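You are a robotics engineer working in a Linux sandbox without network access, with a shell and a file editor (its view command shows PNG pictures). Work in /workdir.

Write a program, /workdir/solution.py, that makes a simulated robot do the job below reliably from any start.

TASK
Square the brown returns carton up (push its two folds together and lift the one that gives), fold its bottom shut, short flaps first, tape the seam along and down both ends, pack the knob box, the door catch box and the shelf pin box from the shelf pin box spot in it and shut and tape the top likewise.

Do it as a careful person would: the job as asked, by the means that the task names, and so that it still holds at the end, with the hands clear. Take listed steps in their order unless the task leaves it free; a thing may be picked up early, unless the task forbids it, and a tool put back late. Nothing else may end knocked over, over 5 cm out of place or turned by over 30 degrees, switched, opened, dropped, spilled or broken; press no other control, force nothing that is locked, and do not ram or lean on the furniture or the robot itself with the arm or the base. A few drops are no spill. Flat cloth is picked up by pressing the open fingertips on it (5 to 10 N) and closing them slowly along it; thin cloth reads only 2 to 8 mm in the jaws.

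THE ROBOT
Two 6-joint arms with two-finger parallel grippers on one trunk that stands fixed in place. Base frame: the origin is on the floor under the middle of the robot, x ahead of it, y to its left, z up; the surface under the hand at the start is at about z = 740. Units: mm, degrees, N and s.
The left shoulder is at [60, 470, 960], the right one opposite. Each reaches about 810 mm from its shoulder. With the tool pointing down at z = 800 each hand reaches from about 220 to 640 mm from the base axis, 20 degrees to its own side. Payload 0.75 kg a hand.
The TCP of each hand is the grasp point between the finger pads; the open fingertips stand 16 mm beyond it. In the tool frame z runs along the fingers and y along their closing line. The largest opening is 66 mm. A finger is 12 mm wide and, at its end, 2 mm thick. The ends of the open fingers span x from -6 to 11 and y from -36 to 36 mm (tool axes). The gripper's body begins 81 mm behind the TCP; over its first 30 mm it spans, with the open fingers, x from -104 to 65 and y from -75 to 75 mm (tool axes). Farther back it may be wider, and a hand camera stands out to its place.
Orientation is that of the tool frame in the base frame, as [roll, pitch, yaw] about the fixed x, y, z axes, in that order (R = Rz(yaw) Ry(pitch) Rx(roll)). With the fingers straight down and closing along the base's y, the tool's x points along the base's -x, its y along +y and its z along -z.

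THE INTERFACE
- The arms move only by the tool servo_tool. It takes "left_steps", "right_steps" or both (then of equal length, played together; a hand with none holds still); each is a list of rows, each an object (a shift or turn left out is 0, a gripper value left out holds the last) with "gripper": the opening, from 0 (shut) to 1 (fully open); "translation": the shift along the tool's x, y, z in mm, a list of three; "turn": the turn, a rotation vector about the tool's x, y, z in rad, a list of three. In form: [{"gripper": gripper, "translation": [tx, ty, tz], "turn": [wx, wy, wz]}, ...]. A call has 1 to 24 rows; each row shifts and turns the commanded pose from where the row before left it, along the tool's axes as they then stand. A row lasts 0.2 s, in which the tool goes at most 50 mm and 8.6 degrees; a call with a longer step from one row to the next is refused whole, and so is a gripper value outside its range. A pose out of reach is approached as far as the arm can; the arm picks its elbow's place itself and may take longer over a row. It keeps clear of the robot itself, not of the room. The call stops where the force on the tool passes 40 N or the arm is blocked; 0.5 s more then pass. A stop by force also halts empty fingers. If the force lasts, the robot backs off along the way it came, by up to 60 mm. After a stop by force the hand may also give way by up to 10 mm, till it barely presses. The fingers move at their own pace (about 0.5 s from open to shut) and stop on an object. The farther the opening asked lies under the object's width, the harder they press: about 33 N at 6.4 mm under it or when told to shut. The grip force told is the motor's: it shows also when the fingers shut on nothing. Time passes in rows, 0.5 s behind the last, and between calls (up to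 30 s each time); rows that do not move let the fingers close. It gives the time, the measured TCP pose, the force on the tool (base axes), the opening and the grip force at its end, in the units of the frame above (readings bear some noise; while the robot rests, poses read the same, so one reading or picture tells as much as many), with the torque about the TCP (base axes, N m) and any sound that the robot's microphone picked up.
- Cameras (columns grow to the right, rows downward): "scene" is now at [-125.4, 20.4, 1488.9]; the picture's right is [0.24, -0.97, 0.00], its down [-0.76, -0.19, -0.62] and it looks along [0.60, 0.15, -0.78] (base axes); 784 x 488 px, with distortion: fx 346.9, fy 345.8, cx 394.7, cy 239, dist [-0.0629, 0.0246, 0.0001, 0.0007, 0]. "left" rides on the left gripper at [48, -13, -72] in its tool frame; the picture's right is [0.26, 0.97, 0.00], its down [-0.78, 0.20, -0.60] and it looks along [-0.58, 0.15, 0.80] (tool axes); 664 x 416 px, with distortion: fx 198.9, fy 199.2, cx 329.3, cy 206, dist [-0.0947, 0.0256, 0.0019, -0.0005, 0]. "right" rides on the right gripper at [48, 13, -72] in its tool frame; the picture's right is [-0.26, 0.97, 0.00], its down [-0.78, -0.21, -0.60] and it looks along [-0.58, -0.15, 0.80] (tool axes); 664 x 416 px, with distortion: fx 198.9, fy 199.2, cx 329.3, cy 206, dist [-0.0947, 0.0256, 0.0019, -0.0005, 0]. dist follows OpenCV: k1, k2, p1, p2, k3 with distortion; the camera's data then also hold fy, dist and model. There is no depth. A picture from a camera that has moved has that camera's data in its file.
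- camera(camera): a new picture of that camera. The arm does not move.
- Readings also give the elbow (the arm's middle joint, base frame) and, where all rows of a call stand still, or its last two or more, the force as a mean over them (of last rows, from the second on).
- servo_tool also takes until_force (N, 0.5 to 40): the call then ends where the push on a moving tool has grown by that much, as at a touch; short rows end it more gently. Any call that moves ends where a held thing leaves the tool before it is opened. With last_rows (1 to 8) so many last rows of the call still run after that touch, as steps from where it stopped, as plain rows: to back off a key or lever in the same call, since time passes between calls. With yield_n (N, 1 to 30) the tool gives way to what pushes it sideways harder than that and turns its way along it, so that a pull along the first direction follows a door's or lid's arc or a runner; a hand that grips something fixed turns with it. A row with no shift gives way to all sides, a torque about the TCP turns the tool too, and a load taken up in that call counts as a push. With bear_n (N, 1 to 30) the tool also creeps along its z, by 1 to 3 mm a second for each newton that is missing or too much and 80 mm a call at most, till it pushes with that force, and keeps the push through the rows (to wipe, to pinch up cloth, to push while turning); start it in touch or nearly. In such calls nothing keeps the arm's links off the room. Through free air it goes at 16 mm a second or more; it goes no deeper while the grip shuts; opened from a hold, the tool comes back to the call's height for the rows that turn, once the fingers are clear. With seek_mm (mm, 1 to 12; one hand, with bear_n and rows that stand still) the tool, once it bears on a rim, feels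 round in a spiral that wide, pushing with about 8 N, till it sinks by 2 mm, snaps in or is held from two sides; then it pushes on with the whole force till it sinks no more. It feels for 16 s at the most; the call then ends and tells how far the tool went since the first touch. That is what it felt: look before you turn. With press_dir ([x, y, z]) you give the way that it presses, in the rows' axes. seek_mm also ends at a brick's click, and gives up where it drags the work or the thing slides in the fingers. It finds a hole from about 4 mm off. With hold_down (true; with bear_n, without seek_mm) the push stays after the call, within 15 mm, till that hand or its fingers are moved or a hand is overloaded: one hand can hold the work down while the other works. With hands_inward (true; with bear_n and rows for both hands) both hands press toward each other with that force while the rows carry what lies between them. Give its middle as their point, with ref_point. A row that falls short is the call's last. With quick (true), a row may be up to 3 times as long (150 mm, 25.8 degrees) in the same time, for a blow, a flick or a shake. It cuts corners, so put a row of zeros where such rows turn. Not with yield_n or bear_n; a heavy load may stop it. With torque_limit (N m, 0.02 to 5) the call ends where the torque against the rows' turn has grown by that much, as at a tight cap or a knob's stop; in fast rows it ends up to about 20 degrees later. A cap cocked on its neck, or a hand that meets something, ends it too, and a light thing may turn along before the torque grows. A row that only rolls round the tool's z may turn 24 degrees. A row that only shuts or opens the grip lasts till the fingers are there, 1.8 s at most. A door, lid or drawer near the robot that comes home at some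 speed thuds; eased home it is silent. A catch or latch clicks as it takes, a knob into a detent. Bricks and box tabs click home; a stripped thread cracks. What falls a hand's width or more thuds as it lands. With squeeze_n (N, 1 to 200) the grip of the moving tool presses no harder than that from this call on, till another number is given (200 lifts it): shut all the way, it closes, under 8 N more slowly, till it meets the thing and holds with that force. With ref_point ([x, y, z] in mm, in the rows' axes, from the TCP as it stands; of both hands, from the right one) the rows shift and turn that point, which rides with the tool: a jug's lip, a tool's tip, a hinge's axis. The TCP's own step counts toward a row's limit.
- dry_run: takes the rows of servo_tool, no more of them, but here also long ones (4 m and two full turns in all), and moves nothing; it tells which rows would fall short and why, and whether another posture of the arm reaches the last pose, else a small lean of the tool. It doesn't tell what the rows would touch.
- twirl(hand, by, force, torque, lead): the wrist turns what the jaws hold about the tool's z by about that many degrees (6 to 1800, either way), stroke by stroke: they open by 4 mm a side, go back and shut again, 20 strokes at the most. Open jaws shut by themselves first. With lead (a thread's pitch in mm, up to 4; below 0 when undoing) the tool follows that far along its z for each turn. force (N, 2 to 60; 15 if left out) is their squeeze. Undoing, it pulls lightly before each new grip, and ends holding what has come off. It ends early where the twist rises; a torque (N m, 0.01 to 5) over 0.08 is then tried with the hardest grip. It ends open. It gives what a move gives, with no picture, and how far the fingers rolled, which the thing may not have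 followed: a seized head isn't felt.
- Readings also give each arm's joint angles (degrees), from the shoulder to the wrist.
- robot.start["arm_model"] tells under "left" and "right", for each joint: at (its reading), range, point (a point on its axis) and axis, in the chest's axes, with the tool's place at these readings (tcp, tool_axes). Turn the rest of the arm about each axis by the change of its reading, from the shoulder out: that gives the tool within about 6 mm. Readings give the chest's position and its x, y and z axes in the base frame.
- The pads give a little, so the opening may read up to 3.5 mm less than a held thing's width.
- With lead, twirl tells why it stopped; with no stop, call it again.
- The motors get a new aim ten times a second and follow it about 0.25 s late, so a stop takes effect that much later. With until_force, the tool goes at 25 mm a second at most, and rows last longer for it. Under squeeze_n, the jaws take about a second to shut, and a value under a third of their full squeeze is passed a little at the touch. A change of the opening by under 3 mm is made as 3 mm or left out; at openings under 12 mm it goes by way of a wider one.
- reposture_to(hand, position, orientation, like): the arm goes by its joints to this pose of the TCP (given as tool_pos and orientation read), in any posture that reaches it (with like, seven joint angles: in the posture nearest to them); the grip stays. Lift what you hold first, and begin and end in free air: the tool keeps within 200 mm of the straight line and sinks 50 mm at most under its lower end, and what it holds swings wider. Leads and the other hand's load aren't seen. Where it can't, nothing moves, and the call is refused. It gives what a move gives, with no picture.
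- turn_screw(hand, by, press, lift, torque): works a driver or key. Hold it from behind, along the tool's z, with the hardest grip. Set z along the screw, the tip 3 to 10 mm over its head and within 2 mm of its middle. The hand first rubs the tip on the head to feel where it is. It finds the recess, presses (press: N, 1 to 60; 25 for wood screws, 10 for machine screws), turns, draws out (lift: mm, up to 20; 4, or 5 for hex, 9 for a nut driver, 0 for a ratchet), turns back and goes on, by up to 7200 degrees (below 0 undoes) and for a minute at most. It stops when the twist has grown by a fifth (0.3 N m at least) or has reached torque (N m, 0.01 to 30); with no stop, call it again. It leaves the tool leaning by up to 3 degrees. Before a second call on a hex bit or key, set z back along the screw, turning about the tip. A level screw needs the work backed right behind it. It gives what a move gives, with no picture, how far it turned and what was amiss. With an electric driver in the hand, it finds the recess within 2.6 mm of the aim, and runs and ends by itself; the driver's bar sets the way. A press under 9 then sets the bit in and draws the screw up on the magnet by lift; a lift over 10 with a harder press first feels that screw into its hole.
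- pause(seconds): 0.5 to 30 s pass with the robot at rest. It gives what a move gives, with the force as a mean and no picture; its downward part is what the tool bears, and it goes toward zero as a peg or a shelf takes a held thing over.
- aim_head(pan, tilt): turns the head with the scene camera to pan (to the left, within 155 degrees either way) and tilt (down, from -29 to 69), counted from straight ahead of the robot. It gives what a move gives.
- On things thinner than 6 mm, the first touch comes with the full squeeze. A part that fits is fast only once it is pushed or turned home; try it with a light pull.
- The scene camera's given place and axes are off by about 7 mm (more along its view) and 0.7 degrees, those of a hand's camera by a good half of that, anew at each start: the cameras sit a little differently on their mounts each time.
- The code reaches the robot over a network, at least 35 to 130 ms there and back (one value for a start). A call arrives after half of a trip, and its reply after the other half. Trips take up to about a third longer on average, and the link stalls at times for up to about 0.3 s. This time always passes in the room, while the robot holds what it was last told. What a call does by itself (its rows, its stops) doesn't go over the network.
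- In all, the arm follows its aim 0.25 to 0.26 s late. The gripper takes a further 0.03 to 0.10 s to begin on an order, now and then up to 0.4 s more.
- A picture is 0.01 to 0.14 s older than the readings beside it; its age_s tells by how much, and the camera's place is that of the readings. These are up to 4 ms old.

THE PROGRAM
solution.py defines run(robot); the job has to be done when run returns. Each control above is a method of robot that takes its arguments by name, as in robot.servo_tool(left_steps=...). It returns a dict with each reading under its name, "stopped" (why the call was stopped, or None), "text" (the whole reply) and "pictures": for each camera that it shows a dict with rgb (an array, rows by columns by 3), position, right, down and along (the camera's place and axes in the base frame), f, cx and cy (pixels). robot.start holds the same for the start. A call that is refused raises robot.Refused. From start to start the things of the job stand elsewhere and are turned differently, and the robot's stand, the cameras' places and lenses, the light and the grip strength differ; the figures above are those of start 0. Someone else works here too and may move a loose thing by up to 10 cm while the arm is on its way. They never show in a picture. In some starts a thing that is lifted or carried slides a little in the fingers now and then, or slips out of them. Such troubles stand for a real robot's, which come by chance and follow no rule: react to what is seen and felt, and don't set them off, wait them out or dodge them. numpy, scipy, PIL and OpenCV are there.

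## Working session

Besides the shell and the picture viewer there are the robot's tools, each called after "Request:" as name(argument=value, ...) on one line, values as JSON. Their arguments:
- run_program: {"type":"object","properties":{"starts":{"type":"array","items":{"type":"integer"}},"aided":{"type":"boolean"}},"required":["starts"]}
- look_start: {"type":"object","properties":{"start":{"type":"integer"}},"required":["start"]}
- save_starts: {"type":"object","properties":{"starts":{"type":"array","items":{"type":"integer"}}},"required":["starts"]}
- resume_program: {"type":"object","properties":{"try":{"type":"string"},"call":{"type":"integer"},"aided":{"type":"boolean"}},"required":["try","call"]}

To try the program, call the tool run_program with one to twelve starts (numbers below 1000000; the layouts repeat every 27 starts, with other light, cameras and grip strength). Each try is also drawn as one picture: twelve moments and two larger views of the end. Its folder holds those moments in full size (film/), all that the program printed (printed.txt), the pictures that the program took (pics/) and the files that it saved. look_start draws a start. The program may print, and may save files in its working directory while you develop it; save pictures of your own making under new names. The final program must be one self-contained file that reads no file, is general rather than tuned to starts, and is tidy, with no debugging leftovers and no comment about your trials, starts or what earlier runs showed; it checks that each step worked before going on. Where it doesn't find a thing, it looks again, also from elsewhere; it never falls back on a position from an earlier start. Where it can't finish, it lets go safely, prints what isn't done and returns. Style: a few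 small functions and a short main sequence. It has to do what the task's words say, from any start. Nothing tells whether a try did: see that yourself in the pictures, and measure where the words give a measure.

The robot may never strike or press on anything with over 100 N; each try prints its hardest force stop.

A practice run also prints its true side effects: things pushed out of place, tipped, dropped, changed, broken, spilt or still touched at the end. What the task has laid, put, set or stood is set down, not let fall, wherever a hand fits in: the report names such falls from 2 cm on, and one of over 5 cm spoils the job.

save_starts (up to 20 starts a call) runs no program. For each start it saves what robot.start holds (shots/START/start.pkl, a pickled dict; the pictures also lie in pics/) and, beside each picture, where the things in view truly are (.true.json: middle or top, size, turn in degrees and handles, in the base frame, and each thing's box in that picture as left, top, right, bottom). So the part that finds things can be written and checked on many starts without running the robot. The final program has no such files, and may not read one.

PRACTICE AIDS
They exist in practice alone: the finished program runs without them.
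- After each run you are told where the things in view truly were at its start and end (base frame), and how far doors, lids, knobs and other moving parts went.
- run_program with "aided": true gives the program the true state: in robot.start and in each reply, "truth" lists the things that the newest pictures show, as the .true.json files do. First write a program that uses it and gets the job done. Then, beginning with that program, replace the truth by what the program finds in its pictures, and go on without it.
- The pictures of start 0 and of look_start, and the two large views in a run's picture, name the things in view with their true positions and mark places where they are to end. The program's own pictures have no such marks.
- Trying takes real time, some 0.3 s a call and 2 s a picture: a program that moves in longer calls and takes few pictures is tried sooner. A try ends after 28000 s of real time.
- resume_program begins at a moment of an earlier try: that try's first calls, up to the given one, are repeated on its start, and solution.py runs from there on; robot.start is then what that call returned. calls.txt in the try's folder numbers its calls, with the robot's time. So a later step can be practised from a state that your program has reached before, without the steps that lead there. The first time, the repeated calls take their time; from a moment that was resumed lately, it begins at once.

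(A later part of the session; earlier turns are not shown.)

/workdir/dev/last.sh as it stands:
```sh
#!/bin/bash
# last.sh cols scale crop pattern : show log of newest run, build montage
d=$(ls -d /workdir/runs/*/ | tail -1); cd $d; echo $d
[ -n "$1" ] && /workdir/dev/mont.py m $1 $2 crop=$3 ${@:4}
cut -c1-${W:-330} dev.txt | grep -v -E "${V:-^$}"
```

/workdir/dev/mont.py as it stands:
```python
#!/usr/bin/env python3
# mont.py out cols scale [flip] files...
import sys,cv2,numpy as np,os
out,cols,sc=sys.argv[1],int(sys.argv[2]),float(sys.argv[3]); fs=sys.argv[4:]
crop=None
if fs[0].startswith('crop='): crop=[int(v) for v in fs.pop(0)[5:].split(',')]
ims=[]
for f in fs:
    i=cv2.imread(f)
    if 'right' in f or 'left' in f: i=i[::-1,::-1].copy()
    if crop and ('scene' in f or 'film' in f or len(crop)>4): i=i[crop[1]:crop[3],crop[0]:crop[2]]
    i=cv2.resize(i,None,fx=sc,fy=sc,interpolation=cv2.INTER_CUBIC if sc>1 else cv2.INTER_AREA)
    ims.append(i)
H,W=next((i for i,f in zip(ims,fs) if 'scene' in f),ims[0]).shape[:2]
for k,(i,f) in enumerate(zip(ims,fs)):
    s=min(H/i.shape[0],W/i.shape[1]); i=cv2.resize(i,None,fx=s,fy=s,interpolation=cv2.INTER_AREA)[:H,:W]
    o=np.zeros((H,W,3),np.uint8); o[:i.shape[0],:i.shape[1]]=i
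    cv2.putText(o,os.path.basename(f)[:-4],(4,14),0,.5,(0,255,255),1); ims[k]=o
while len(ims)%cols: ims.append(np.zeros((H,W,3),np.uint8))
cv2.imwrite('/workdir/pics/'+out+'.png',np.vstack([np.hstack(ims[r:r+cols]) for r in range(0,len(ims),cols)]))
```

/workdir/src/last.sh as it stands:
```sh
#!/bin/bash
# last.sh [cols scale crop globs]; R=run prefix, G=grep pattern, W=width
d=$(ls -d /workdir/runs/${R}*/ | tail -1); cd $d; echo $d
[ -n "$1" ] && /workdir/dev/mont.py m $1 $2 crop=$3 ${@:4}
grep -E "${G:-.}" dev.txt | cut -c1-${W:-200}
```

```bash
cd /workdir/src; cat a_core.py b_motion.py c_cam.py
```

```text
import cv2
import numpy as np
from scipy.optimize import least_squares
from scipy.spatial.transform import Rotation

X, Y, Z = np.eye(3)
HANDS = ("left", "right")
CAMERAS = HANDS + ("scene",)


def vec(*values):
    return np.array(values, float)


def unit(v):
    return np.asarray(v, float) / np.linalg.norm(v)


def turn(rotvec):
    return cv2.Rodrigues(np.asarray(rotvec, float))[0]


def rot(axis, degrees):
    return turn(unit(axis) * np.radians(degrees))


def rotvec(matrix):
    return Rotation.from_matrix(matrix).as_rotvec()


def pose(position=(0, 0, 0), axes=np.eye(3)):
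    out = np.eye(4)
    out[:3, :3], out[:3, 3] = axes, position
    return out


def inv(T):
    return np.linalg.inv(T)


def apply(T, points):
    return np.asarray(points, float) @ T[:3, :3].T + T[:3, 3]


def axes(z, y):
    """Tool axes with the fingers along z and closing, as nearly as can be, along y."""
    z = unit(z)
    y = unit(y - np.dot(y, z) * z)
    return np.column_stack([np.cross(y, z), y, z])


def shifted(T, shift):
    return pose(T[:3, 3] + shift, T[:3, :3])


def raised(T, height):
    return shifted(T, max(height - T[2, 3], 0) * Z)


def between(A, B, share):
    spin = rotvec(A[:3, :3].T @ B[:3, :3])
    return pose(A[:3, 3] + share * (B[:3, 3] - A[:3, 3]), A[:3, :3] @ turn(share * spin))


def gap(A, B):
    """Distance (mm) and angle (degrees) between two poses."""
    return np.linalg.norm(A[:3, 3] - B[:3, 3]), np.degrees(np.linalg.norm(rotvec(A[:3, :3].T @ B[:3, :3])))


DOWN = axes(-Z, Y)

LINKS = (vec(0, 0, 0), vec(59.5, 0, 300), vec(0, 0, 200), vec(0, 0, 100), vec(0, 0, 104.7), vec(0, 0, 95))
LOW, HIGH = vec(-175, -104, 2, -175, -105, -175), vec(175, 70, 178, 175, 126, 175)
PLAY = vec(0.2, 1.05, 0.55, 0.2, 0.32, 0.26)  # degrees by which each joint trails its aim
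SAG = vec(0, 2.4, 1.8, 5, 2.5, 0)  # degrees per metre of the hand's lever
GIVE = vec(0.38, 0.28, 0.18, 0.63, 0.3, 2.5)  # degrees per N m
REST = {"left": vec(0, -22, 112, 0, 70, 0), "right": vec(-25, -22, 112, 0, 70, 0)}


def side(hand):
    return 1 if hand == "left" else -1


def chain(hand, q):
    """The tool's pose, and a point on each joint's axis with that axis, at joint angles q."""
    roll = -side(hand) * Z
    p, R, points, dirs = vec(60, 470 * side(hand), 960), np.eye(3), [], []
    for angle, axis, link in zip(q, (roll, Y, Y, roll, Y, roll), LINKS):
        points.append(p)
        dirs.append(R @ axis)
        R = R @ rot(axis, angle)
        p = p + R @ link
    return pose(p, R), np.array(points), np.array(dirs)


def postures(hand, T):
    """Both sets of joint angles (wrist bent either way) that reach T; none if it is too far."""
    w = T[:3, 3] - 199.7 * T[:3, 2] - vec(60, 470 * side(hand), 960)
    upper, crook = np.hypot(59.5, 300), np.arctan2(59.5, 300)
    c = (w @ w - upper ** 2 - 300 ** 2) / (600 * upper)
    if abs(c) > 1:
        return []
    bend, swing = np.arccos(c), np.arctan2(w[1], w[0])
    lift = np.arctan2(np.hypot(w[0], w[1]), w[2]) - np.arctan2(300 * np.sin(bend), upper + 300 * c) - crook
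    M = (turn(swing * Z) @ turn((lift + bend + crook) * Y)).T @ T[:3, :3]
    k = -side(hand)
    return [np.degrees([k * swing, lift, bend + crook, k * np.arctan2(s * M[1, 2], s * M[0, 2]),
                        s * np.arccos(np.clip(M[2, 2], -1, 1)), k * np.arctan2(s * M[2, 1], -s * M[2, 0])])
            for s in (1, -1)]


def room(q):
    """Degrees left to the nearest joint limit."""
    return min((q - LOW).min(), (HIGH - q).min())


def levers(hand, q):
    """The lever (m) that the hand's weight has about each joint."""
    _, points, dirs = chain(hand, q)
    return np.einsum("ij,ij->i", dirs, np.cross(points[5] - points, -Z)) / 1000


def read_pose(reply, hand):
    return pose(reply[hand + "_tool_pos"],
                Rotation.from_euler("xyz", reply[hand + "_orientation"], degrees=True).as_matrix())


def read_joints(reply, hand):
    return np.delete(np.array(reply[hand + "_joint angles"], float), 2)



class Trouble(Exception):
    """Something did not go as planned; the step may be tried again."""


def nearest_posture(hand, T, q):
    options = [p for p in postures(hand, T) if room(p) > 1 and np.abs(p - q).max() < 100]
    if not options:
        raise Trouble(f"the {hand} hand cannot reach {T[:3, 3].round()}")
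    return min(options, key=lambda p: np.abs(p - q).sum())


def posture(hand, T, bend=0):
    """The joint angles for T with the wrist bent the usual way (0) or the other (1)."""
    options = postures(hand, T)
    return nearest_posture(hand, T, options[bend] if options else 0)


class Arm:
    """Turns wanted joint angles into aims for the servo, allowing for the joints' offsets, sag, play and give."""

    def __init__(self, hand, reply):
        self.hand, self.offsets = hand, np.zeros(6)
        self.restart(reply)

    def restart(self, reply):
        self.q, self.lag = read_joints(reply, self.hand) + self.offsets, np.zeros(6)
        self.steer(self.q, np.zeros(3))

    def steer(self, q, push):
        T, points, dirs = chain(self.hand, q)
        give = GIVE * np.einsum("ij,ij->i", dirs, np.cross(apply(T, (0, 0, 12)) - points, push)) / 1000
        self.lag = np.clip(self.lag + (q - self.q) / 0.25, -1, 1)
        self.aim = chain(self.hand, q - self.offsets + PLAY * self.lag - SAG * levers(self.hand, q) + give)[0]
        self.q, self.wanted, self.push = q, T, push
        return self.aim


def leg(hand, q, goal, count):
    """Joint angles on the way to a goal: in a straight line to a pose, joint by joint to joint angles."""
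    if np.ndim(goal) == 1:
        return list(np.linspace(q, goal, count + 1)[1:])
    start, way = chain(hand, q)[0], [q]
    for share in np.linspace(0, 1, count + 1)[1:]:
        way.append(nearest_posture(hand, between(start, goal, share), way[-1]))
    return way[1:]


def rows_needed(hand, q, goal, speed, spin):
    poses = [chain(hand, p)[0] for p in np.linspace(q, goal, 9)] if np.ndim(goal) == 1 else [chain(hand, q)[0], goal]
    steps = np.array([gap(a, b) for a, b in zip(poses, poses[1:])])
    return int(len(steps) * (steps / (0.2 * speed, 0.2 * spin)).max()) + 1


def servo_rows(aims):
    """Rows that lead the hands together through their lists of aims, none of them too long."""
    rows = {hand: [] for hand in aims}
    for pairs in zip(*(zip(way, way[1:]) for way in aims.values())):
        shares = np.linspace(0, 1, 2 + int(max(np.divide(gap(*pair), (49, 8.5)).max() for pair in pairs)))
        for hand, pair in zip(aims, pairs):
            for a, b in zip(shares, shares[1:]):
                step = inv(between(*pair, a)) @ between(*pair, b)
                rows[hand].append({"translation": step[:3, 3].tolist(), "turn": rotvec(step[:3, :3]).tolist()})
    return rows


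class Rig:
    """The robot, with what has been measured about its arms and cameras."""

    def __init__(self, robot):
        self.robot, self.reply, self.heard = robot, robot.start, []
        self.arms = {hand: Arm(hand, robot.start) for hand in HANDS}
        self.mounts = {hand: inv(read_pose(robot.start, hand)) @ told_pose(robot.start["pictures"][hand])
                       for hand in HANDS}
        self.camera_errors = {camera: np.eye(4) for camera in CAMERAS}

    def call(self, name, **arguments):
        try:
            reply = getattr(self.robot, name)(**arguments)
        except self.robot.Refused as refusal:
            raise Trouble(f"{name} was refused: {refusal}") from refusal
        if "left_tool_pos" in reply:
            self.reply = reply
        self.heard += str(reply.get("heard", "")).replace(",", " ").split()
        return reply

    def at(self, hand):
        return chain(hand, read_joints(self.reply, hand) + self.arms[hand].offsets)[0]

    def width(self, hand):
        return self.reply[hand + "_grip_width"]

    def look(self, camera="scene"):
        pic = dict(self.call("camera", camera=camera)["pictures"][camera], camera=camera)
        pic["told"] = told_pose(pic)
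        if camera in HANDS:
            pic["mount"] = self.mounts[camera]
            pic["joints"] = nearest_posture(camera, pic["told"] @ inv(pic["mount"]), self.arms[camera].q)
        pic["pose"] = true_pose(pic, self.arms[camera].offsets if camera in HANDS else 0, self.camera_errors[camera])
        return pic

    def go(self, goals, speed=150, spin=30, grip=None, push=None, settle=0, **options):
        """Lead each hand through its goal or list of goals, while its push changes evenly to the one given."""
        goals = {hand: goal if isinstance(goal, list) else [goal] for hand, goal in goals.items()}
        ways = {hand: [self.arms[hand].q] for hand in goals}
        for stage in zip(*goals.values()):
            count = max(rows_needed(hand, ways[hand][-1], goal, speed, spin) for hand, goal in zip(goals, stage))
            for hand, goal in zip(goals, stage):
                ways[hand] += leg(hand, ways[hand][-1], goal, count)
        aims = {}
        for hand, way in ways.items():
            arm = self.arms[hand]
            pushes = np.linspace(arm.push, (push or {}).get(hand, arm.push), len(way))
            aims[hand] = [arm.steer(q, force) for q, force in zip(way, pushes)] + settle * [arm.aim]
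        rows = servo_rows(aims)
        for hand in rows if grip is not None else ():
            rows[hand][0]["gripper"] = grip
        self.play(rows, options)

    def play(self, rows, options):
        for first in range(0, max(map(len, rows.values())), 24):
            steps = {hand + "_steps": some[first:first + 24] for hand, some in rows.items()}
            stopped = self.call("servo_tool", **steps, **options)["stopped"]
            if stopped:
                raise Trouble(stopped)

    def nudge(self, shifts, **how):
        """Shift the hands from where they are wanted now, and stop pushing."""
        self.go({hand: shifted(self.arms[hand].wanted, shift) for hand, shift in shifts.items()},
                push=dict.fromkeys(shifts, np.zeros(3)), **how)

    def stay(self, *hands, **how):
        """Change the grip or the push without moving."""
        self.go({hand: self.arms[hand].q for hand in hands}, **{"settle": 2, **how})

    def anchor(self, hand):
        """Give the arm its aim outright, since servo rows only tell it by how much the aim changes."""
        arm = self.arms[hand]
        self.call("reposture_to", hand=hand, position=arm.aim[:3, 3].tolist(), like=np.insert(arm.q, 2, 0).tolist(),
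                  orientation=Rotation.from_matrix(arm.aim[:3, :3]).as_euler("xyz", degrees=True).tolist())

    def come_down(self, goals, height, grip):
        """Swing the hands to this height over their goals, and lower them."""
        self.go({hand: posture(hand, raised(T, height)) for hand, T in goals.items()}, speed=215, spin=36, grip=grip)
        self.go(goals, speed=110)

    def rest(self, *hands, height=0):
        """Lift the hands to this height and swing them out of the head camera's view."""
        self.go({hand: [raised(self.arms[hand].wanted, height), REST[hand]] for hand in hands}, speed=215, spin=36,
                push=dict.fromkeys(hands, np.zeros(3)))

def lens(pic):
    return np.array([[pic["f"], 0, pic["cx"]], [0, pic["fy"], pic["cy"]], [0, 0, 1]]), np.asarray(pic["dist"], float)


def told_pose(pic):
    R = np.column_stack([pic["right"], pic["down"], pic["along"]])
    return pose(pic["position"], Rotation.from_matrix(R).as_matrix())


def sight(pic, pixels):
    """Unit rays through these pixels, in the camera's frame."""
    flat = cv2.undistortPointsIter(np.asarray(pixels, float).reshape(-1, 1, 2), *lens(pic), None, None,
                                   (cv2.TERM_CRITERIA_COUNT, 30, 0)).reshape(-1, 2)
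    rays = np.column_stack([flat, np.ones(len(flat))])
    return rays / np.linalg.norm(rays, axis=1, keepdims=True)


def project(pic, points):
    local = (np.asarray(points, float) - pic["pose"][:3, 3]) @ pic["pose"][:3, :3]
    x, y = np.clip(np.moveaxis(local[..., :2], -1, 0) / np.maximum(local[..., 2], 1), -2.5, 2.5)
    k1, k2, p1, p2, k3 = pic["dist"]
    r2 = x * x + y * y
    gain = 1 + r2 * (k1 + r2 * (k2 + r2 * k3))
    return np.stack([pic["cx"] + pic["f"] * (x * gain + 2 * p1 * x * y + p2 * (r2 + 2 * x * x)),
                     pic["cy"] + pic["fy"] * (y * gain + 2 * p2 * x * y + p1 * (r2 + 2 * y * y))], -1)


def on_level(pic, pixels, height):
    rays = sight(pic, pixels) @ pic["pose"][:3, :3].T
    eye = pic["pose"][:3, 3]
    return eye + rays * ((height - eye[2]) / rays[:, 2:])


def true_pose(pic, offsets, camera_error):
    """Where the camera really was, given its arm's joint offsets and its error on its mount."""
    if pic["camera"] not in HANDS:
        return pic["told"] @ camera_error
    return chain(pic["camera"], pic["joints"] + offsets)[0] @ pic["mount"] @ camera_error
```

```bash
cd /workdir/src; cat g_steps.py
```

```text
def tip(point, R, aside=0):
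    """The tool pose with axes R that puts the ends of the fingers at this point."""
    return pose(point - R @ vec(2, aside, 16), R)


def leaning(toward, degrees):
    """Axes of a tool that points down with its body leaning toward a direction (or away, below 0)."""
    return axes(-Z, np.cross(Z, toward)) @ rot(Y, degrees)


def reaching(hand, point):
    """A tool pose for touching a point from above, leaning as far as the arm's reach needs."""
    away = (point - chain(hand, REST[hand])[1][0]) * (1, 1, 0)
    return tip(point, leaning(away, -np.interp(np.linalg.norm(away), (480, 680), (10, 45))))


def outward(hand, degrees):
    """Axes of a tool that leans to its own side, with its bulkier side down."""
    return leaning(side(hand) * Y, degrees)


def by_hand(stages):
    return {hand: [stage[hand] for stage in stages] for hand in stages[0]}


def drag(rig, spots, place, goal, force):
    """Press the shut fingers on spots of a thing (in its own frame) and slide it to the goal."""
    def touches(at):
        return {hand: reaching(hand, apply(at, spot)) for hand, spot in spots.items()}

    height = TABLE + 90 + max(spot[2] for spot in spots.values())
    rig.come_down({hand: shifted(T, 12 * Z) for hand, T in touches(place).items()}, height, grip=0)
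    rig.go(touches(place), speed=30)
    rig.stay(*spots, push=dict.fromkeys(spots, -force * Z))
    rig.go(by_hand([touches(between(place, goal, share)) for share in np.linspace(0, 1, 7)[1:]]), speed=90, settle=2)
    rig.rest(*spots, height=height)


def box_grasp(name, place):
    """The left hand's pose for holding a box by its long sides, leaning a little toward the shoulder."""
    away = place[:3, 0] * np.sign(place[:3, 0] @ (place[:3, 3] - (60, 470, 0)))
    return tip(apply(place, (0, 0, BOXES[name][2] - 18)), leaning(away, -12))


def pick_box(rig, name):
    place = find_box(rig, name)
    for _ in range(3):
        grasp = box_grasp(name, place)
        rig.come_down({"left": shifted(grasp, 45 * Z)}, 850, grip=1)
        aimed, place = place, find_box(rig, name, near=place)
        if gap(aimed, place)[0] < 12:
            break
    grasp = box_grasp(name, place)
    rig.go({"left": [shifted(grasp, 35 * Z), grasp]}, speed=60)
    rig.stay("left", grip=0, squeeze_n=14, settle=4)
    rig.nudge({"left": 45 * Z}, speed=80)
    if abs(rig.width("left") - BOXES[name][1]) > 7:
        raise Trouble(f"the {name} is not in the hand")


def set_box(rig, name, goal, height):
    """Carry the held box at this height, set it down on the goal and lift the fingers clear of it."""
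    release = box_grasp(name, goal)
    rig.go({"left": [raised(rig.arms["left"].wanted, height), raised(release, height)]}, speed=130, settle=2)
    rig.go({"left": shifted(release, 15 * Z)}, speed=90)
    rig.go({"left": release}, speed=30)
    rig.stay("left", grip=(BOXES[name][1] + 6) / 66)
    rig.nudge({"left": 35 * Z}, speed=60)


def clear_table(rig):
    """Line the boxes up at the table's left end, to make room for the carton."""
    for name, slot in zip(sorted(BOXES, key=lambda name: find_box(rig, name)[0, 3]), SLOTS):
        for _ in range(4):
            place = find_box(rig, name)
            far = place[:3, 3] - (60, 470, TABLE)
            if gap(place, slot)[0] < 20:
                break
            if np.linalg.norm(far) > 550:
                drag(rig, {"left": (0, 0, BOXES[name][2])}, place, shifted(place, 500 * unit(far) - far), 4)
            else:
                pick_box(rig, name)
                set_box(rig, name, slot, 0)
                rig.rest("left", height=850)
        else:
            raise Trouble(f"the {name} is still in the way")


def folds(sleeve, angle, spread=0):
    """Tool poses at the two folds of the carton's sleeve when it is opened by this angle."""
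    c, s = np.cos(np.radians(angle)), np.sin(np.radians(angle))
    more = 15 * (1 - max(c, 0))
    return {"left": tip(apply(sleeve, (120 + spread, 0, 3.5)), rot(X, -30 - more) @ DOWN, -2),
            "right": tip(apply(sleeve, (-120 - (170 + spread) * c, 0, max(4 + (170 + spread) * s, 9))),
                         rot(X, 25) @ DOWN, 2)}


def squeeze(force, slope=0):
    return {hand: side(hand) * force * vec(0, -1, slope) for hand in HANDS}


def open_sleeve(rig, sleeve, angle):
    """Push the two folds together and lift the right one, which gives, till the walls stand upright."""
    rig.come_down(folds(sleeve, angle, 14), 830 + 170 * np.sin(np.radians(angle)), grip=0)
    rig.go(folds(sleeve, angle, -1), speed=30)
    if angle < 12:
        rig.stay(*HANDS, push=squeeze(7))
        rig.go(folds(sleeve, 12), speed=40, push=squeeze(8, 0.07))
        span = gap(rig.at("left"), rig.at("right"))[0]
        for force in range(11, 30, 3):
            rig.stay(*HANDS, push=squeeze(force, 0.08), settle=1)
            if rig.at("right")[2, 3] > rig.arms["right"].wanted[2, 3] + 0 and span - gap(rig.at("left"), rig.at("right"))[0] > 99:
                break
            if find_sleeve(rig, sleeve)[1] > 5:
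                break
    for stage, force in ((20, 10), (30, 6), (45, 4), (60, 4), (75, 3), (90, 3)):
        if stage > angle:
            c, s = np.cos(np.radians(stage)), np.sin(np.radians(stage))
            moved = sleeve @ pose((90 * (c - np.cos(np.radians(angle))), 0, 0))
            rig.go(folds(moved, stage), speed=60, push=squeeze(force, 170 * s / (240 + 170 * c)))
    return moved


def break_in_folds(rig, sleeve):
    """Lean the sleeve well past square for a while, so that it stays square when it springs back."""
    def lead(angle, press, spread=0):
        c, s = np.cos(np.radians(angle)), np.sin(np.radians(angle))
        rig.go({"right": folds(sleeve, angle, spread)["right"]}, speed=40,
               push={"right": press * vec(0, c, -s) + (press > 0) * vec(0, s, c)})

    lead(90, 8)
    rig.nudge({"left": vec(0, 25, 20)})
    rig.nudge({"left": vec(0, 150, 120)})
    for angle, press in ((100, 7), (110, 5), (120, 3), (130, 2), (142, 1.5)):
        lead(angle, press)
    rig.call("pause", seconds=3)
    for angle in (125, 115, 105, 95, 85):
        lead(angle, 0, 0 if angle > 110 else 8)
    lead(75, 0, 45)
    rig.rest(*HANDS, height=1000)


def square_up(rig):
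    for _ in range(5):
        sleeve, angle = find_sleeve(rig)
        if angle > 80:
            return
        if angle < 12 and np.any(np.greater(gap(sleeve, SQUARING_PLACE), (25, 5))):
            drag(rig, {"left": (95, 40, 6), "right": (-230, 0, 13)}, sleeve, SQUARING_PLACE, 6)
        else:
            break_in_folds(rig, open_sleeve(rig, sleeve, angle))
    raise Trouble("the carton does not stand square")


def turn_over(rig, middle, goal, rolls):
    """Clamp the carton squarely by its end walls, roll it and set it down."""
    def clamp(at, roll, spread=0):
        R = at[:3, :3] @ rot(X, roll)
        tilts = {hand: rot(at[:3, 1], -side(hand) * np.interp(at[2, 3], (815, 860), (6, 0))) for hand in HANDS}
        return {hand: tip(apply(at, (side(hand) * (124 + spread), 0, 0)), tilts[hand] @ R @ leaning(side(hand) * X, 90))
                for hand in HANDS}

    rig.come_down(clamp(middle, rolls[0], 20), 960, grip=1)
    rig.go(clamp(middle, rolls[0]), speed=40)
    rig.stay(*HANDS, push=squeeze(9))
    way = [clamp(raised(between(middle, goal, share), 915), np.interp(share, (0, 1), rolls))
           for share in np.linspace(0, 1, 7)]
    rig.go(by_hand(way + [clamp(shifted(goal, 12 * Z), rolls[1])]), speed=80)
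    rig.go(clamp(goal, rolls[1]), speed=30)
    rig.nudge({hand: 16 * side(hand) * Y for hand in HANDS}, speed=40)
    rig.rest(*HANDS, height=990)


def stand_up(rig):
    sleeve, angle = find_sleeve(rig)
    turn_over(rig, sleeve @ pose((-85 * np.cos(np.radians(angle)), 0, 87)), shifted(TURNING_PLACE, 136 * Z), (-90, 0))


def slide(rig, rim, goal, shut=False):
    """Bring the standing carton to the goal and tell where exactly it stands."""
    for _ in range(4):
        place, flaps = find_carton(rig, rim)
        if np.all(np.less(gap(place, goal), (18, 6))):
            return place
        if shut:
            drag(rig, {"left": (85, 45, rim + 4), "right": (-85, -45, rim + 4)}, place, goal, 5)
        else:
            tow(rig, place, rim, flaps[2], goal)
    raise Trouble("the carton does not stay where it is put")


def bend_flaps(rig, place, rim, ways_out, tools, angle, radius, press):
    """Bend two opposite flaps in (or out, below 0) and hold them there, so that they spring back only part way."""
    def touches(a, clearance=4):
        c, s = np.cos(np.radians(a)), np.sin(np.radians(a))
        off = np.sign(angle) * clearance
        return {hand: tip(apply(place, out + unit(out) * (off * c - radius * s) + (rim + radius * c + off * s) * Z),
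                          tools[hand]) for hand, out in ways_out.items()}

    rig.come_down(touches(0, 60 if angle > 0 else 25), 975, grip=0)
    rig.go(by_hand([touches(a) for a in np.linspace(0, angle, 10)]), speed=55)
    rig.stay(*HANDS, push=dict.fromkeys(HANDS, -press * Z))
    rig.call("pause", seconds=3)
    rig.go(by_hand([touches(a) for a in np.linspace(angle, angle / 3, 5)]), speed=60,
           push=dict.fromkeys(HANDS, np.zeros(3)))
    rig.rest(*HANDS, height=TABLE + rim + 125)


def splay_flaps(rig):
    """Bend the long top flaps a little outward, so that the hand finds its way between them."""
    bend_flaps(rig, slide(rig, TOP_UP, TURNING_PLACE), TOP_UP, {hand: -87 * side(hand) * Y for hand in HANDS},
               {hand: outward(hand, 35) for hand in HANDS}, -68, 60, 0)


def fold_short_flaps(rig, rim):
    bend_flaps(rig, slide(rig, rim, TURNING_PLACE), rim - 4, {hand: 122 * side(hand) * X for hand in HANDS},
               {hand: outward(hand, 10) for hand in HANDS}, 148, 40, 0)


def fold_long_flaps(rig, rim):
    place = slide(rig, rim, TAPING_PLACE)
    tools = {"left": place[:3, :3] @ leaning(1.1 * X - Y, 40), "right": place[:3, :3] @ leaning(-Y, -35)}
    bend_flaps(rig, place, rim, {hand: -87 * side(hand) * Y for hand in HANDS}, tools, 90, 58, 6)


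def gun_roll(place, degrees):
    """The right hand's pose on the gun when that is rolled about the edge that it lies on."""
    edge = pose((141, -62, -29))
    return place @ edge @ pose(axes=rot(X, degrees)) @ inv(edge) @ GUN_GRASP


def wrist_pass(rig):
    """Joint angles that lead the gun from over its place to over the carton, bending the wrist the other way."""
    straight = vec(-10, -5, 100, 0, rig.arms["right"].offsets[4], 100)
    return [vec(-25, 10, 90, 75, 70, 130), vec(-10, 0, 100, 60, 20, 120),
            *(straight + (0, 0, 0, 0, bend, 0) for bend in (20, 3.5, -3.5, -20))]


def take_gun(rig):
    place = find_gun(rig)
    rig.come_down({"right": shifted(gun_roll(place, 0), 60 * Z)}, 900, grip=1)
    rig.go({"right": gun_roll(place, 0)}, speed=80)
    rig.stay("right", grip=0, squeeze_n=200, settle=4)
    rig.go({"right": [gun_roll(place, a) for a in range(5, 56, 10)]}, spin=20, push={"right": 2.5 * Z})
    rig.go({"right": shifted(gun_roll(place, 55), 200 * Z)}, speed=100)
    rig.go({"right": wrist_pass(rig)}, speed=200, spin=36)
    return place


def put_gun(rig, place):
    over = posture("right", shifted(gun_roll(place, 55), 200 * Z))
    rig.go({"right": [vec(50, -10, 100, 0, -20, -10)] + wrist_pass(rig)[::-1] + [over]}, speed=200, spin=36)
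    rig.go({"right": shifted(gun_roll(place, 55), 5 * Z)}, speed=100)
    rig.go({"right": [gun_roll(place, a) for a in range(50, -1, -10)]}, spin=20, push={"right": np.zeros(3)})
    rig.stay("right", grip=1)
    rig.rest("right", height=900)


def tape_seam(rig, rim):
    """Hold the long flaps shut and run the gun's roller up one end, along the seam and down the other end."""
    def gun(along, height, pitch):
        R = rot(Y, pitch) @ rot(X, -90)
        return top @ pose(vec(along, 0, height) - R @ ROLLER, R) @ grasp

    def roll(along, height, pitch, forward, up, speed=40):
        rig.go({"right": gun(along, height, pitch)}, speed=speed, push={"right": forward * top[:3, 0] + up * Z})

    top = slide(rig, rim, TAPING_PLACE) @ pose((0, 0, rim + 2))
    straddle = top @ tip(vec(40, 0, 5), leaning(-X, -35))
    rig.come_down({"left": shifted(straddle, 60 * Z)}, straddle[2, 3] + 100, grip=1)
    rig.go({"left": straddle}, speed=40)
    rig.stay("left", push={"left": -14 * Z})
    gun_place = take_gun(rig)
    top, grasp = find_carton(rig, rim)[0] @ pose((0, 0, rim + 2)), GUN_GRASP
    rig.go({"right": posture("right", raised(gun(-165, 40, 60), 1090), 1)}, speed=200, spin=36)
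    grasp = gun_in_hand(rig)
    roll(-160, 20, 50, 0, 3, 90)
    roll(-152, -55, 38, 0, 4, 60)
    roll(-136, -55, 38, 11, 4)
    roll(-136, 5, 38, 11, 6, 25)
    roll(-131, 18, 60, 4, 4)
    roll(-121, 16, 95, 0, 2)
    roll(-119, 13, 95, 1, -3)
    roll(-70, 13, 100, 3, -3)
    side_hold = top @ tip(vec(25, -68, 5), leaning(Y - 0.45 * X, -42))
    rig.nudge({"left": 25 * top[:3, 0] + 50 * Z}, grip=0)
    rig.go({"left": [shifted(rig.arms["left"].wanted, -60 * top[:3, 1]), shifted(side_hold, 40 * Z)]})
    rig.go({"left": side_hold}, speed=50)
    rig.stay("left", push={"left": -16 * Z})
    roll(40, 13, 112, 3, -3)
    roll(115, 13, 130, 3, -3)
    rig.stay("left", push={"left": 4 * top[:3, 0] - 16 * Z})
    roll(134, 10, 140, 0, 0)
    roll(136, -5, 145, -9, 1)
    roll(136, -58, 145, -10, 0, 25)
    roll(150, -58, 130, 0, 2.5)
    roll(230, -45, 120, 0, 2.5)
    roll(200, 260 - rim, 125, 0, 2.5, 100)
    rig.nudge({"left": 50 * Z})
    rig.nudge({"left": vec(0, 300, 60)})
    rig.rest("left")
    put_gun(rig, gun_place)


def turn_top_up(rig):
    middle = shifted(slide(rig, BOTTOM_UP, TURNING_PLACE, shut=True), 113 * Z)
    turn_over(rig, middle, shifted(TURNING_PLACE, (BOTTOM_UP + 2 - 113) * Z), (0, -180))


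def push_aside(rig, name, place, way):
    """Sweep a box from the carton's middle to one long wall, swinging the fingers about the gripper's body."""
    def finger(across, height):
        R = rot(X, np.degrees(np.arcsin(0.8 * way * across / 97))) @ leaning(-X, -12)
        return place @ tip(vec(0, way * across, height), R)

    start, end = 6 - BOXES[name][1] / 2 - 15, 85 - BOXES[name][1] - 3
    rig.go({"left": finger(start, 62)}, grip=0, settle=2)
    rig.go({"left": [finger(start, 25), finger(0, 25), finger(end, 25), finger(end - 10, 25), finger(0, 62)]}, speed=45)


def pack(rig):
    for name, way in zip(BOXES, (-1, 1, 0)):
        place = slide(rig, TOP_UP, TURNING_PLACE)
        pick_box(rig, name)
        set_box(rig, name, place @ pose((0, 6 * way or 5, 10)), 970)
        if way:
            push_aside(rig, name, place, way)
        rig.rest("left", height=970)


def placed(x, y, yaw):
    return pose((x, y, TABLE), rot(Z, yaw))


TABLE = 740
BOXES = {"knob box": (85, 55, 38), "door catch box": (100, 45, 30), "shelf pin box": (70, 50, 34)}
SLOTS = [placed(x, 355, 90) for x in (375, 460, 545)]
SQUARING_PLACE, TURNING_PLACE = placed(395, 100, 90), placed(400, 10, 90)
TAPING_PLACE = placed(402, -80, 140)
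BOTTOM_UP, TOP_UP = 187, 104
ROLLER = vec(141, -50, 0)
GUN_GRASP = tip(vec(-45, -17, -7), rot(Z, 180) @ DOWN)
STEPS = [("clear", clear_table), ("square", square_up), ("stand", stand_up), ("short1", fold_short_flaps, BOTTOM_UP),
         ("long1", fold_long_flaps, BOTTOM_UP), ("tape1", tape_seam, BOTTOM_UP), ("flip", turn_top_up),
         ("splay", splay_flaps), ("pack", pack), ("short2", fold_short_flaps, TOP_UP),
         ("long2", fold_long_flaps, TOP_UP), ("tape2", tape_seam, TOP_UP)]


def tow(rig, place, rim, bend, goal):
    """Pinch the near long flap, which is bent in by so many degrees, and pull the carton to the goal."""
    pinch = pose((-30, 87, rim), rot(X, bend)) @ tip(58 * Z, leaning(X, -18))
    above = pinch @ pose((0, 0, -45))
    rig.come_down({"right": place @ above}, TABLE + rim + 130, grip=0.8)
    rig.go({"right": place @ pinch}, speed=60)
    rig.stay("right", grip=0, squeeze_n=200, settle=4)
    rig.go({"right": [between(place, goal, share) @ pinch for share in np.linspace(0, 1, 7)[1:]]}, speed=80, spin=20)
    rig.stay("right", grip=0.8)
    rig.go({"right": goal @ above})
    rig.rest("right", height=TABLE + rim + 130)
```

```bash
cd /workdir/src; cat x_truth.py y_dev.py t_dry.py; cat z1.py t1.py
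```

```text
def _truth(rig, cam='scene'):
    rig.look(cam); return rig.truth
def find_box(rig, name, near=None):
    t=_truth(rig,'scene' if near is None else 'left')[name]; return placed(*t['centre'][:2], t['yaw'])
def find_gun(rig):
    t=_truth(rig)['red tape gun']; return pose(t['centre'],rot(Z,t['yaw']))@pose((1,2.5,0))
def find_sleeve(rig, near=None):
    t=_truth(rig); l=t['left wall']; ax=np.array(l['axis']); yaw=np.degrees(np.arctan2(ax[1],ax[0]))-90
    fold=2*np.array(l['centre'])-l['pivot']; P=placed(*fold[:2],yaw)@pose((-120,0,0))
    return P,l['now']
def find_carton(rig, rim):
    t=_truth(rig)['inside']; P=placed(*t['top'][:2],t['yaw']%180); e='top' if rim<150 else 'bottom'; f=[t for k,t in rig.truth.items() if e+' flap' in k and ('back' if rim<150 else 'front') in k]; return P,[0,0,f[0]['now'],0]
def gun_in_hand(rig):
    t=_truth(rig)['red tape gun']; rig.look('right'); rig.look('left')
    d=np.clip(-apply(GUN_GRASP@inv(rig.at('right')),t['handles'][0])+(-93.5,-17,0),-12,12); say('   inhand',d)
    return pose(d)@GUN_GRASP


import pickle, glob, sys, traceback, time
np.set_printoptions(precision=1, suppress=True, linewidth=220)
def say(*a):
    with open('dev.txt','a') as f: print(*a,file=f)
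def load(h,q):
    T,P,A=chain(h,q); m=.79*.75*(P[2]-P[0])+.74*(.38*P[2]+.62*P[4]-P[0])+.96*(P[4]+125*T[:3,2]-P[0])
    return 9.81e-3*A[1]@np.cross(m,-Z)
def caller():
    n=[f.name for f in traceback.extract_stack() if f.name not in('call','play','go','look','caller','_truth','<lambda>','<listcomp>','<genexpr>','<dictcomp>')]
    return '.'.join(n[-2:])
class DevRig(Rig):
    n=0
    def begin(s):
        s.truth={}; s.pics=[]; s.log=[]; s.note(s.robot.start)
    def note(s,r):
        s.fresh={t['name'].replace('brown returns ','').replace('carton ',''):t for t in r.get('truth') or []}; s.truth.update(s.fresh)
    def call(s,name,**k):
        s.n+=1; r=super().call(name,**k); s.note(r)
        s.log.append((s.n,name,k,{a:b for a,b in r.items() if a not in('pictures','truth','text')}))
        for h in HANDS:
            if h+'_steps' in k or k.get('hand')==h:
                T=s.at(h); W=s.arms[h].wanted; q=read_joints(r,h); e=T[:3,3]-W[:3,3]
                if len(k.get(h+'_steps',()))==24 and np.abs(e).max()>15 and not r['stopped']: continue
                say(f"#{s.n} t{r['t']:.0f} {caller()} {h[0]} p{T[:3,3].round().astype(int)} e{e.round().astype(int)} a{gap(T,W)[1]:.0f} F{np.round(r.get(h+'_mean force',r[h+'_wrist_force'])).astype(int)} g{r[h+'_grip_width']} q{q.round().astype(int)} L{load(h,q):.1f}".replace('  ',' ').replace('  ',' ').replace('[ ','['))
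        known=('stops so far','stopped','text','t','truth','pictures','taken')
        ex={a:b for a,b in r.items() if not a.startswith(('left_','right_','chest','head pan','left joints allow','right joints allow','stopped')) and a not in known}
        if r['stopped'] or ex: say('    !!',s.n,(r['stopped'] or '')[:150],str(ex)[:200])
        return r
    def look(s,camera='scene'):
        p=super().look(camera); name=f'p{s.n:03d}_{s.step}_{camera}.png'; cv2.imwrite(name,p['rgb'][:,:,::-1])
        s.pics.append(dict({k:v for k,v in p.items() if k!='rgb'},file=name,n=s.n,truth=s.fresh,why=caller(),step=s.step,hands={h:s.at(h) for h in HANDS},qs={h:read_joints(s.reply,h)+s.arms[h].offsets for h in HANDS}))
        if camera=='scene' and s.fresh: s.state()
        return p
    def play(s,rows,options):
        n=FILM.get(caller().split('.')[-1])
        if not n: return super().play(rows,options)
        for i in range(0,max(map(len,rows.values())),n):
            super().play({h:r[i:i+n] for h,r in rows.items()},options)
            for c in FILM.get('cams',('scene',)): s.look(c)
    def state(s):
        f=s.fresh; out=[]
        for k in ('inside','red tape gun',*BOXES):
            if k in f: t=f[k]; out.append(f"{k[:3]}{np.array(t.get('centre',t.get('top'))).astype(int).tolist()}{t.get('yaw',0):.0f}/{t.get('tilt','')}".replace(' ',''))
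        if 'left wall' in f: out.append(f"th{f['left wall']['now']:.0f}")
        out+=[''.join(w[0] for w in k.split()[:2])+f"={t['now']:.0f}" for k,t in sorted(f.items(),key=lambda a:a[0].split()[::-1]) if 'flap' in k]
        line=' '.join(o for o in out if o not in getattr(s,'last',''))
        if line: say('   T',s.n,line)
        s.last=out
def run(robot):
    if RESUME:
        rig=DevRig.__new__(DevRig); d=pickle.load(open(glob.glob(f'/workdir/runs/{RESUME[0]}*')[0]+f'/ck_{RESUME[1]}.pkl','rb'))
        arms=d.pop('arms'); rig.__dict__.update(d); rig.robot=robot; rig.arms={h:Arm.__new__(Arm) for h in HANDS}; rig.pics=[]; rig.log=[]
        for h in HANDS: rig.arms[h].__dict__.update(arms[h])
    else:
        rig=DevRig(robot); rig.begin()
    steps=PLAN(); names=[s[0] for s in steps]
    try:
        for name,f,*a in steps[names.index(RESUME[1]) if RESUME else 0:]:
            rig.step=name; say(f'== {name} at call {rig.n} cpu {time.process_time():.0f}')
            pickle.dump(dict({k:v for k,v in rig.__dict__.items() if k not in('robot','pics','log')},arms={h:a_.__dict__ for h,a_ in rig.arms.items()}),open(f'ck_{name}.pkl','wb'))
            if name==STOP: break
            DO(rig,f,*a)
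        rig.step='end'; rig.look(); say('== finished',rig.n)
    except Exception:
        say('EXC',repr(sys.exc_info()[1]),[(x.name,x.lineno) for x in traceback.extract_tb(sys.exc_info()[2])]); print('EXC'); rig.step='exc'; rig.look()
    pickle.dump(rig.log,open('log.pkl','wb')); pickle.dump(rig.pics,open('pics.pkl','wb'))
RESUME=STOP=None; FILM={}
def DO(rig,f,*a): f(rig,*a)
def cal25(rig):
    rig.arms['left'].offsets=vec(0,-.16,-.05,-.17,-1.15,3.15); rig.arms['right'].offsets=vec(-.7,.24,-.46,1.89,1.26,-.52)
    rig.call('aim_head',pan=-8,tilt=50)
    for h in HANDS: rig.arms[h].restart(rig.reply)
    rig.rest(*HANDS)
    for h in HANDS: rig.anchor(h)
def PLAN(): return [('cal',cal25)]+STEPS
test('rest',lambda r:r.rest(*HANDS))
for P in (placed(285,78,5),placed(406,102,98),placed(500,160,-30)):
    feed('find_box',P); test('box',pick_box,'shelf pin box'); test('box',set_box,'shelf pin box',SLOTS[2],0); rig.rest('left',height=850)
P=placed(648,104,0); test('dragbox',drag,{'left':(0,0,34)},P,placed(490,200,0),4)
for P in (placed(410,-105,90),placed(491,-164,64),placed(510,-126,89),placed(378,-119,105)):
    test('drag',drag,{"left": (95, 40, 6), "right": (-230, 0, 13)},P,SQUARING_PLACE,6)
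feed('find_sleeve',(SQUARING_PLACE,2),(SQUARING_PLACE,9),(placed(395,15,90),92)); test('square',square_up); test('stand',stand_up)
feed('find_gun',pose((420,-550,769),rot(Z,10))); feed('gun_in_hand',GUN_GRASP)
for rim in BOTTOM_UP,TOP_UP:
    P=TURNING_PLACE if rim==TOP_UP else TURNING_PLACE; feed('find_carton',(P,[0,0,-30*(rim<150),0])); test('short',fold_short_flaps,rim)
    feed('find_carton',(P,[0,0,-30*(rim<150),0]),(TAPING_PLACE,[0,0,0,0])); test('slide',slide,rim,TAPING_PLACE); test('long',fold_long_flaps,rim); test('tape',tape_seam,rim)
feed('find_carton',(TAPING_PLACE,[0,0,0,0]),(TURNING_PLACE,[0,0,0,0])); test('slide',slide,BOTTOM_UP,TURNING_PLACE,1); test('flip',turn_top_up); feed('find_carton',(TURNING_PLACE,[0,0,0,0])); test('splay',splay_flaps); feed('find_box',SLOTS[0]); test('pack',pack)


def crease(rig):
    for a,t in ((125,30),(125,30),(125,1),(131,1),(131,10),(131,30),(138,1),(138,10)):
        bend_short_flaps(rig,BOTTOM_UP,a,40,t); rig.look(); say('RES',a,t,rig.truth['left bottom flap']['now'])
rig.rest(*HANDS); feed('find_carton',(PACKING_PLACE,0)); test('f',fric)
```

```bash
cd /workdir/runs; ls -d 04*; d=$(ls -d 046*); ls $d | head -80; cd ../src; R=046 W=150 G='tape_seam|!!|T |inhand' ./last.sh | sed -n 1,70p
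```

```text
040_start25
041_start25
042_start25
043_start25
044_start25
045_start25
046_start25
calls.txt
ck_flip.pkl
ck_long1.pkl
ck_long1b.pkl
ck_splay.pkl
ck_tape1.pkl
dev.txt
film
film.png
log.pkl
p118_long1_scene.png
p126_long1b_scene.png
p136_long1b_scene.png
p144_tape1_scene.png
p149_tape1_scene.png
p158_tape1_scene.png
p160_tape1_scene.png
p161_tape1_right.png
p162_tape1_left.png
p194_flip_scene.png
p201_flip_scene.png
p208_flip_scene.png
p219_splay_scene.png
p228_splay_scene.png
p237_splay_scene.png
p246_splay_scene.png
p255_exc_scene.png
pics
pics.pkl
printed.txt
solution.py
/workdir/runs/046_start25/
   T 118 ins[400,-1,921]-90/ lb=75
   T 126 lb=86
   T 136 ins[404,-82,921]-40/
   T 144 ins[406,-84,921]-42/
#145 t269 tape_seam.come_down l p[374 -52 1050] e[3 0 2] a0 F[-7 13 -4] g65.8 q[63 30 56 -13 63 20] L9.3
#146 t270 tape_seam.come_down l p[372 -52 1005] e[1 0 -3] a0 F[2 -4 4] g65.8 q[63 30 64 -15 55 23] L9.3
#147 t272 DO.tape_seam l p[370 -56 963] e[0 -3 15] a2 F[1 -3 10] g65.2 q[63 31 72 -18 45 27] L9.3
#148 t274 tape_seam.stay l p[371 -54 948] e[0 -2 0] a1 F[4 -7 18] g65.0 q[63 32 72 -18 44 27] L9.4
   T 149 ins[408,-82,921]-42/ th90 bb=90 fb=90 lb=90 rb=90 bt=1 ft=0 lt=-0 rt=0
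#152 t281 tape_seam.take_gun r p[375 -570 776] e[-3 2 -2] a1 F[2 0 3] g65.8 q[-17 20 125 -2 34 153] L6.0
#154 t287 tape_seam.take_gun r p[384 -622 797] e[-2 0 -1] a1 F[-7 6 0] g21.8 q[-41 46 89 29 92 117] L8.0
#155 t290 tape_seam.take_gun r p[385 -623 995] e[-1 -1 -4] a1 F[0 -1 -9] g21.8 q[-41 26 82 32 115 133] L7.4
#157 t298 tape_seam.take_gun r p[581 -558 1280] e[3 3 -5] a2 F[10 -2 -3] g21.8 q[-9 -5 100 -2 -19 98] L6.0
   T 158 red[602,-511,1269]81/103 ft=-0
#159 t301 DO.tape_seam r p[615 -279 1117] e[-1 2 2] a0 F[-10 0 -4] g21.8 q[6 17 95 -70 -48 89] L8.0
   T 160 ins[408,-81,921]-42/ red[617,-268,1065]137/91
   inhand [-1.  -3.5 -0.2]
#163 t302 tape_seam.roll r p[628 -291 1078] e[0 1 3] a1 F[0 0 -1] g21.8 q[5 22 95 -66 -52 93] L8.3
#164 t305 tape_seam.roll r p[639 -302 970] e[0 0 3] a1 F[-10 0 -1] g21.8 q[3 35 97 -59 -60 90] L8.9
#165 t306 tape_seam.roll r p[623 -282 964] e[-5 10 -3] a3 F[18 -5 -9] g22.6 q[6 34 100 -57 -60 86] L8.7
#166 t309 tape_seam.roll r p[622 -275 1027] e[-6 16 0] a4 F[4 -2 -10] g22.9 q[6 27 98 -62 -55 95] L8.5
    !! 166  {'heard': 'rip, rip'}
#167 t312 tape_seam.roll r p[586 -248 1093] e[-3 9 -3] a1 F[11 2 -7] g22.0 q[11 15 103 -62 -48 81] L7.6
#168 t316 tape_seam.roll r p[504 -179 1132] e[3 -1 -4] a1 F[10 3 -5] g21.8 q[26 1 113 -48 -34 36] L6.4
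#169 t316 tape_seam.roll r p[502 -179 1130] e[2 -2 -3] a2 F[10 1 2] g21.8 q[26 1 114 -47 -34 34] L6.3
    !! 169  {'heard': 'rip'}
#170 t319 tape_seam.roll r p[455 -135 1126] e[3 -3 -7] a4 F[13 2 -3] g24.9 q[36 -2 118 -29 -28 11] L6.0
#171 t320 tape_seam.nudge l p[353 -35 997] e[1 0 -1] a0 F[6 -12 0] g38.6 q[64 25 74 -16 51 26] L8.8
#172 t324 DO.tape_seam l p[439 -5 989] e[1 1 2] a0 F[-14 11 -4] g0.0 q[40 42 49 40 76 -77] L10.0
#173 t325 DO.tape_seam l p[440 -5 949] e[2 1 2] a0 F[2 -2 4] g0.0 q[40 43 55 42 71 -82] L10.0
#174 t326 tape_seam.stay l p[439 -7 947] e[1 -1 0] a1 F[8 -5 25] g0.0 q[40 43 55 43 70 -82] L10.0
#175 t331 tape_seam.roll r p[336 -29 1126] e[-4 4 -2] a1 F[-1 -8 1] g23.8 q[64 -1 117 30 -31 -51] L6.1
    !! 175  {'heard': 'snap, rip'}
#176 t334 tape_seam.roll r p[237 59 1099] e[-6 4 -7] a1 F[1 -8 -1] g23.2 q[84 11 107 54 -44 -87] L7.2
    !! 176  {'heard': 'rip'}
#177 t336 tape_seam.stay l p[439 -6 948] e[2 0 1] a1 F[6 -4 24] g0.0 q[40 43 56 43 70 -82] L10.0
#178 t338 tape_seam.roll r p[210 86 1082] e[0 1 -1] a1 F[2 -10 -1] g22.3 q[89 17 102 59 -49 -99] L7.8
#179 t339 tape_seam.roll r p[214 90 1066] e[15 -4 9] a3 F[-1 -9 4] g22.3 q[89 20 102 56 -53 -103] L8.0
    !! 179  {'heard': 'snap, rip'}
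#180 t342 tape_seam.roll r p[213 92 1012] e[15 -3 8] a6 F[-2 3 8] g27.0 q[89 27 104 51 -58 -97] L8.3
    !! 180  {'heard': 'rip, rip'}
#181 t343 tape_seam.roll r p[217 80 1051] e[0 2 16] a6 F[0 9 3] g27.8 q[87 20 106 50 -54 -84] L7.9
    !! 181  {'heard': 'rip'}
#182 t346 tape_seam.roll r p[180 113 1079] e[0 2 17] a5 F[2 -9 6] g27.8 q[92 22 96 59 -53 -84] L8.3
    !! 182  {'heard': 'rip, rip'}
#183 t347 tape_seam.roll r p[191 105 1170] e[0 3 -4] a1 F[0 2 -9] g21.8 q[91 14 88 76 -45 -106] L7.9
#184 t348 tape_seam.nudge l p[439 -4 993] e[1 2 -4] a0 F[0 0 -4] g0.0 q[40 42 49 40 76 -77] L9.9
#185 t351 tape_seam.nudge l p[438 295 1057] e[1 1 0] a0 F[12 -2 1] g0.0 q[6 13 84 41 94 -106] L6.8
#186 t355 tape_seam.rest l p[371 470 1075] e[0 0 2] a0 F[8 0 5] g0.0 q[0 -22 112 0 71 -3] L3.3
    !! 187  {'heard': 'snap'}
#189 t370 tape_seam.put_gun r p[384 -622 998] e[-2 0 -1] a1 F[-9 8 -6] g21.8 q[-41 26 82 32 114 133] L7.4
#190 t372 tape_seam.put_gun r p[381 -622 804] e[-5 0 0] a1 F[-6 6 -1] g21.8 q[-41 45 90 28 92 118] L7.9
#191 t376 tape_seam.put_gun r p[373 -572 777] e[-4 0 -1] a1 F[8 -5 -8] g21.8 q[-17 20 125 -2 34 153] L5.9
   T 194 ins[323,-2,921]-40/ red[429,-544,769]10/0
   T 201 ins[392,0,921]-83/ th90 lb=90
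   T 208 ins[395,8,921]-87/ lt=-0
```

```bash
cd /workdir; cat dev/e24.py; cat dev/mont.py
```

```text
def main(g):
    cal25(g); g.resume('035',146); g.gun=1
    for l in g.log[-30:]: g.note(l[2])
    snap(g,'s'); step=stepper(g,()); C=carton(g); s,v=C[:3,:2].T; top=C[:3,3]+53*Z; c=C[:3,3]
    step('off',-152,-55,35,0,4,0)
    step('press',-136,-55,35,11,4,0,settle=2)
    step('up',-136,5,35,11,6,0,speed=25)
    step('edge',-131,16,60,5,4,0)
    step('on',-105,13,95,3,-1,0)
    step('top',-70,13,100,3,-2,0)
    g.go(left=W(g,'left'),push={'left':0*Z}); g.go(left=W(g,'left',25*s+50*Z),grip=0)
    L=tip(top+68*v+25*s+5*Z,leaning(-v-.45*s,-42))
    g.go(left=[W(g,'left',60*v),shifted(L,40*Z)],spin=35)
    g.go(left=L,speed=50); g.go(left=L,push={'left':-16*Z},settle=2); snap(g,'side')
    step('a',40,13,112,3,-2,0)
    step('b',115,13,130,3,-2)
    step('c',134,10,150,0,0,0)
    step('d',136,-5,165,-9,1,0)
    step('e',136,-60,165,-10,0,speed=25)
    for psi in (150,140,130,120):
        if 'snap' in str(step(f'f{psi}',136+max(0,135-psi)*.4,-60,psi,-5,2,0)): break
    step('g',145,-60,psi,0,2,0)
    step('h',165,-60,psi,0,2.5,0)
    step('h',195,-60,psi,0,2.5,0)
    step('h',225,-60,psi,0,2.5)
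    step('i',185,70,130,0,2.5,0,speed=100)
    g.go(left=W(g,'left'),push={'left':0*Z}); g.go(left=[W(g,'left',(0,0,50)),W(g,'left',(-50,300,100))],grip=1)
    put_gun(g,pose((420,-550,769),rot(Z,10))@pose((1,2.5,0)))
    g.jump('right',campose(g,'right',c-275*s+130*Z,c-124*s,-v)); snap(g,'far','right')
#!/usr/bin/env python3
# mont.py out cols scale [flip] files...
import sys,cv2,numpy as np,os
out,cols,sc=sys.argv[1],int(sys.argv[2]),float(sys.argv[3]); fs=sys.argv[4:]
crop=None
if fs[0].startswith('crop='): crop=[int(v) for v in fs.pop(0)[5:].split(',')]
ims=[]
for f in fs:
    i=cv2.imread(f)
    if 'right' in f or 'left' in f: i=i[::-1,::-1].copy()
    if crop and ('scene' in f or 'film' in f or len(crop)>4): i=i[crop[1]:crop[3],crop[0]:crop[2]]
    i=cv2.resize(i,None,fx=sc,fy=sc,interpolation=cv2.INTER_CUBIC if sc>1 else cv2.INTER_AREA)
    ims.append(i)
H,W=next((i for i,f in zip(ims,fs) if 'scene' in f),ims[0]).shape[:2]
for k,(i,f) in enumerate(zip(ims,fs)):
    s=min(H/i.shape[0],W/i.shape[1]); i=cv2.resize(i,None,fx=s,fy=s,interpolation=cv2.INTER_AREA)[:H,:W]
    o=np.zeros((H,W,3),np.uint8); o[:i.shape[0],:i.shape[1]]=i
    cv2.putText(o,os.path.basename(f)[:-4],(4,14),0,.5,(0,255,255),1); ims[k]=o
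while len(ims)%cols: ims.append(np.zeros((H,W,3),np.uint8))
cv2.imwrite('/workdir/pics/'+out+'.png',np.vstack([np.hstack(ims[r:r+cols]) for r in range(0,len(ims),cols)]))
```

```bash
cd /workdir/src; R=046 G=zzz ./last.sh 3 2 200,100,520,400 p149* p160* p161* p194* p208* p219*; ls ../runs/046*/film
```

```text
/workdir/runs/046_start25/
00_199s.png
01_214s.png
02_245s.png
03_265s.png
04_290s.png
05_301s.png
06_355s.png
07_383s.png
08_413s.png
09_442s.png
10_492s.png
11_510s.png
```

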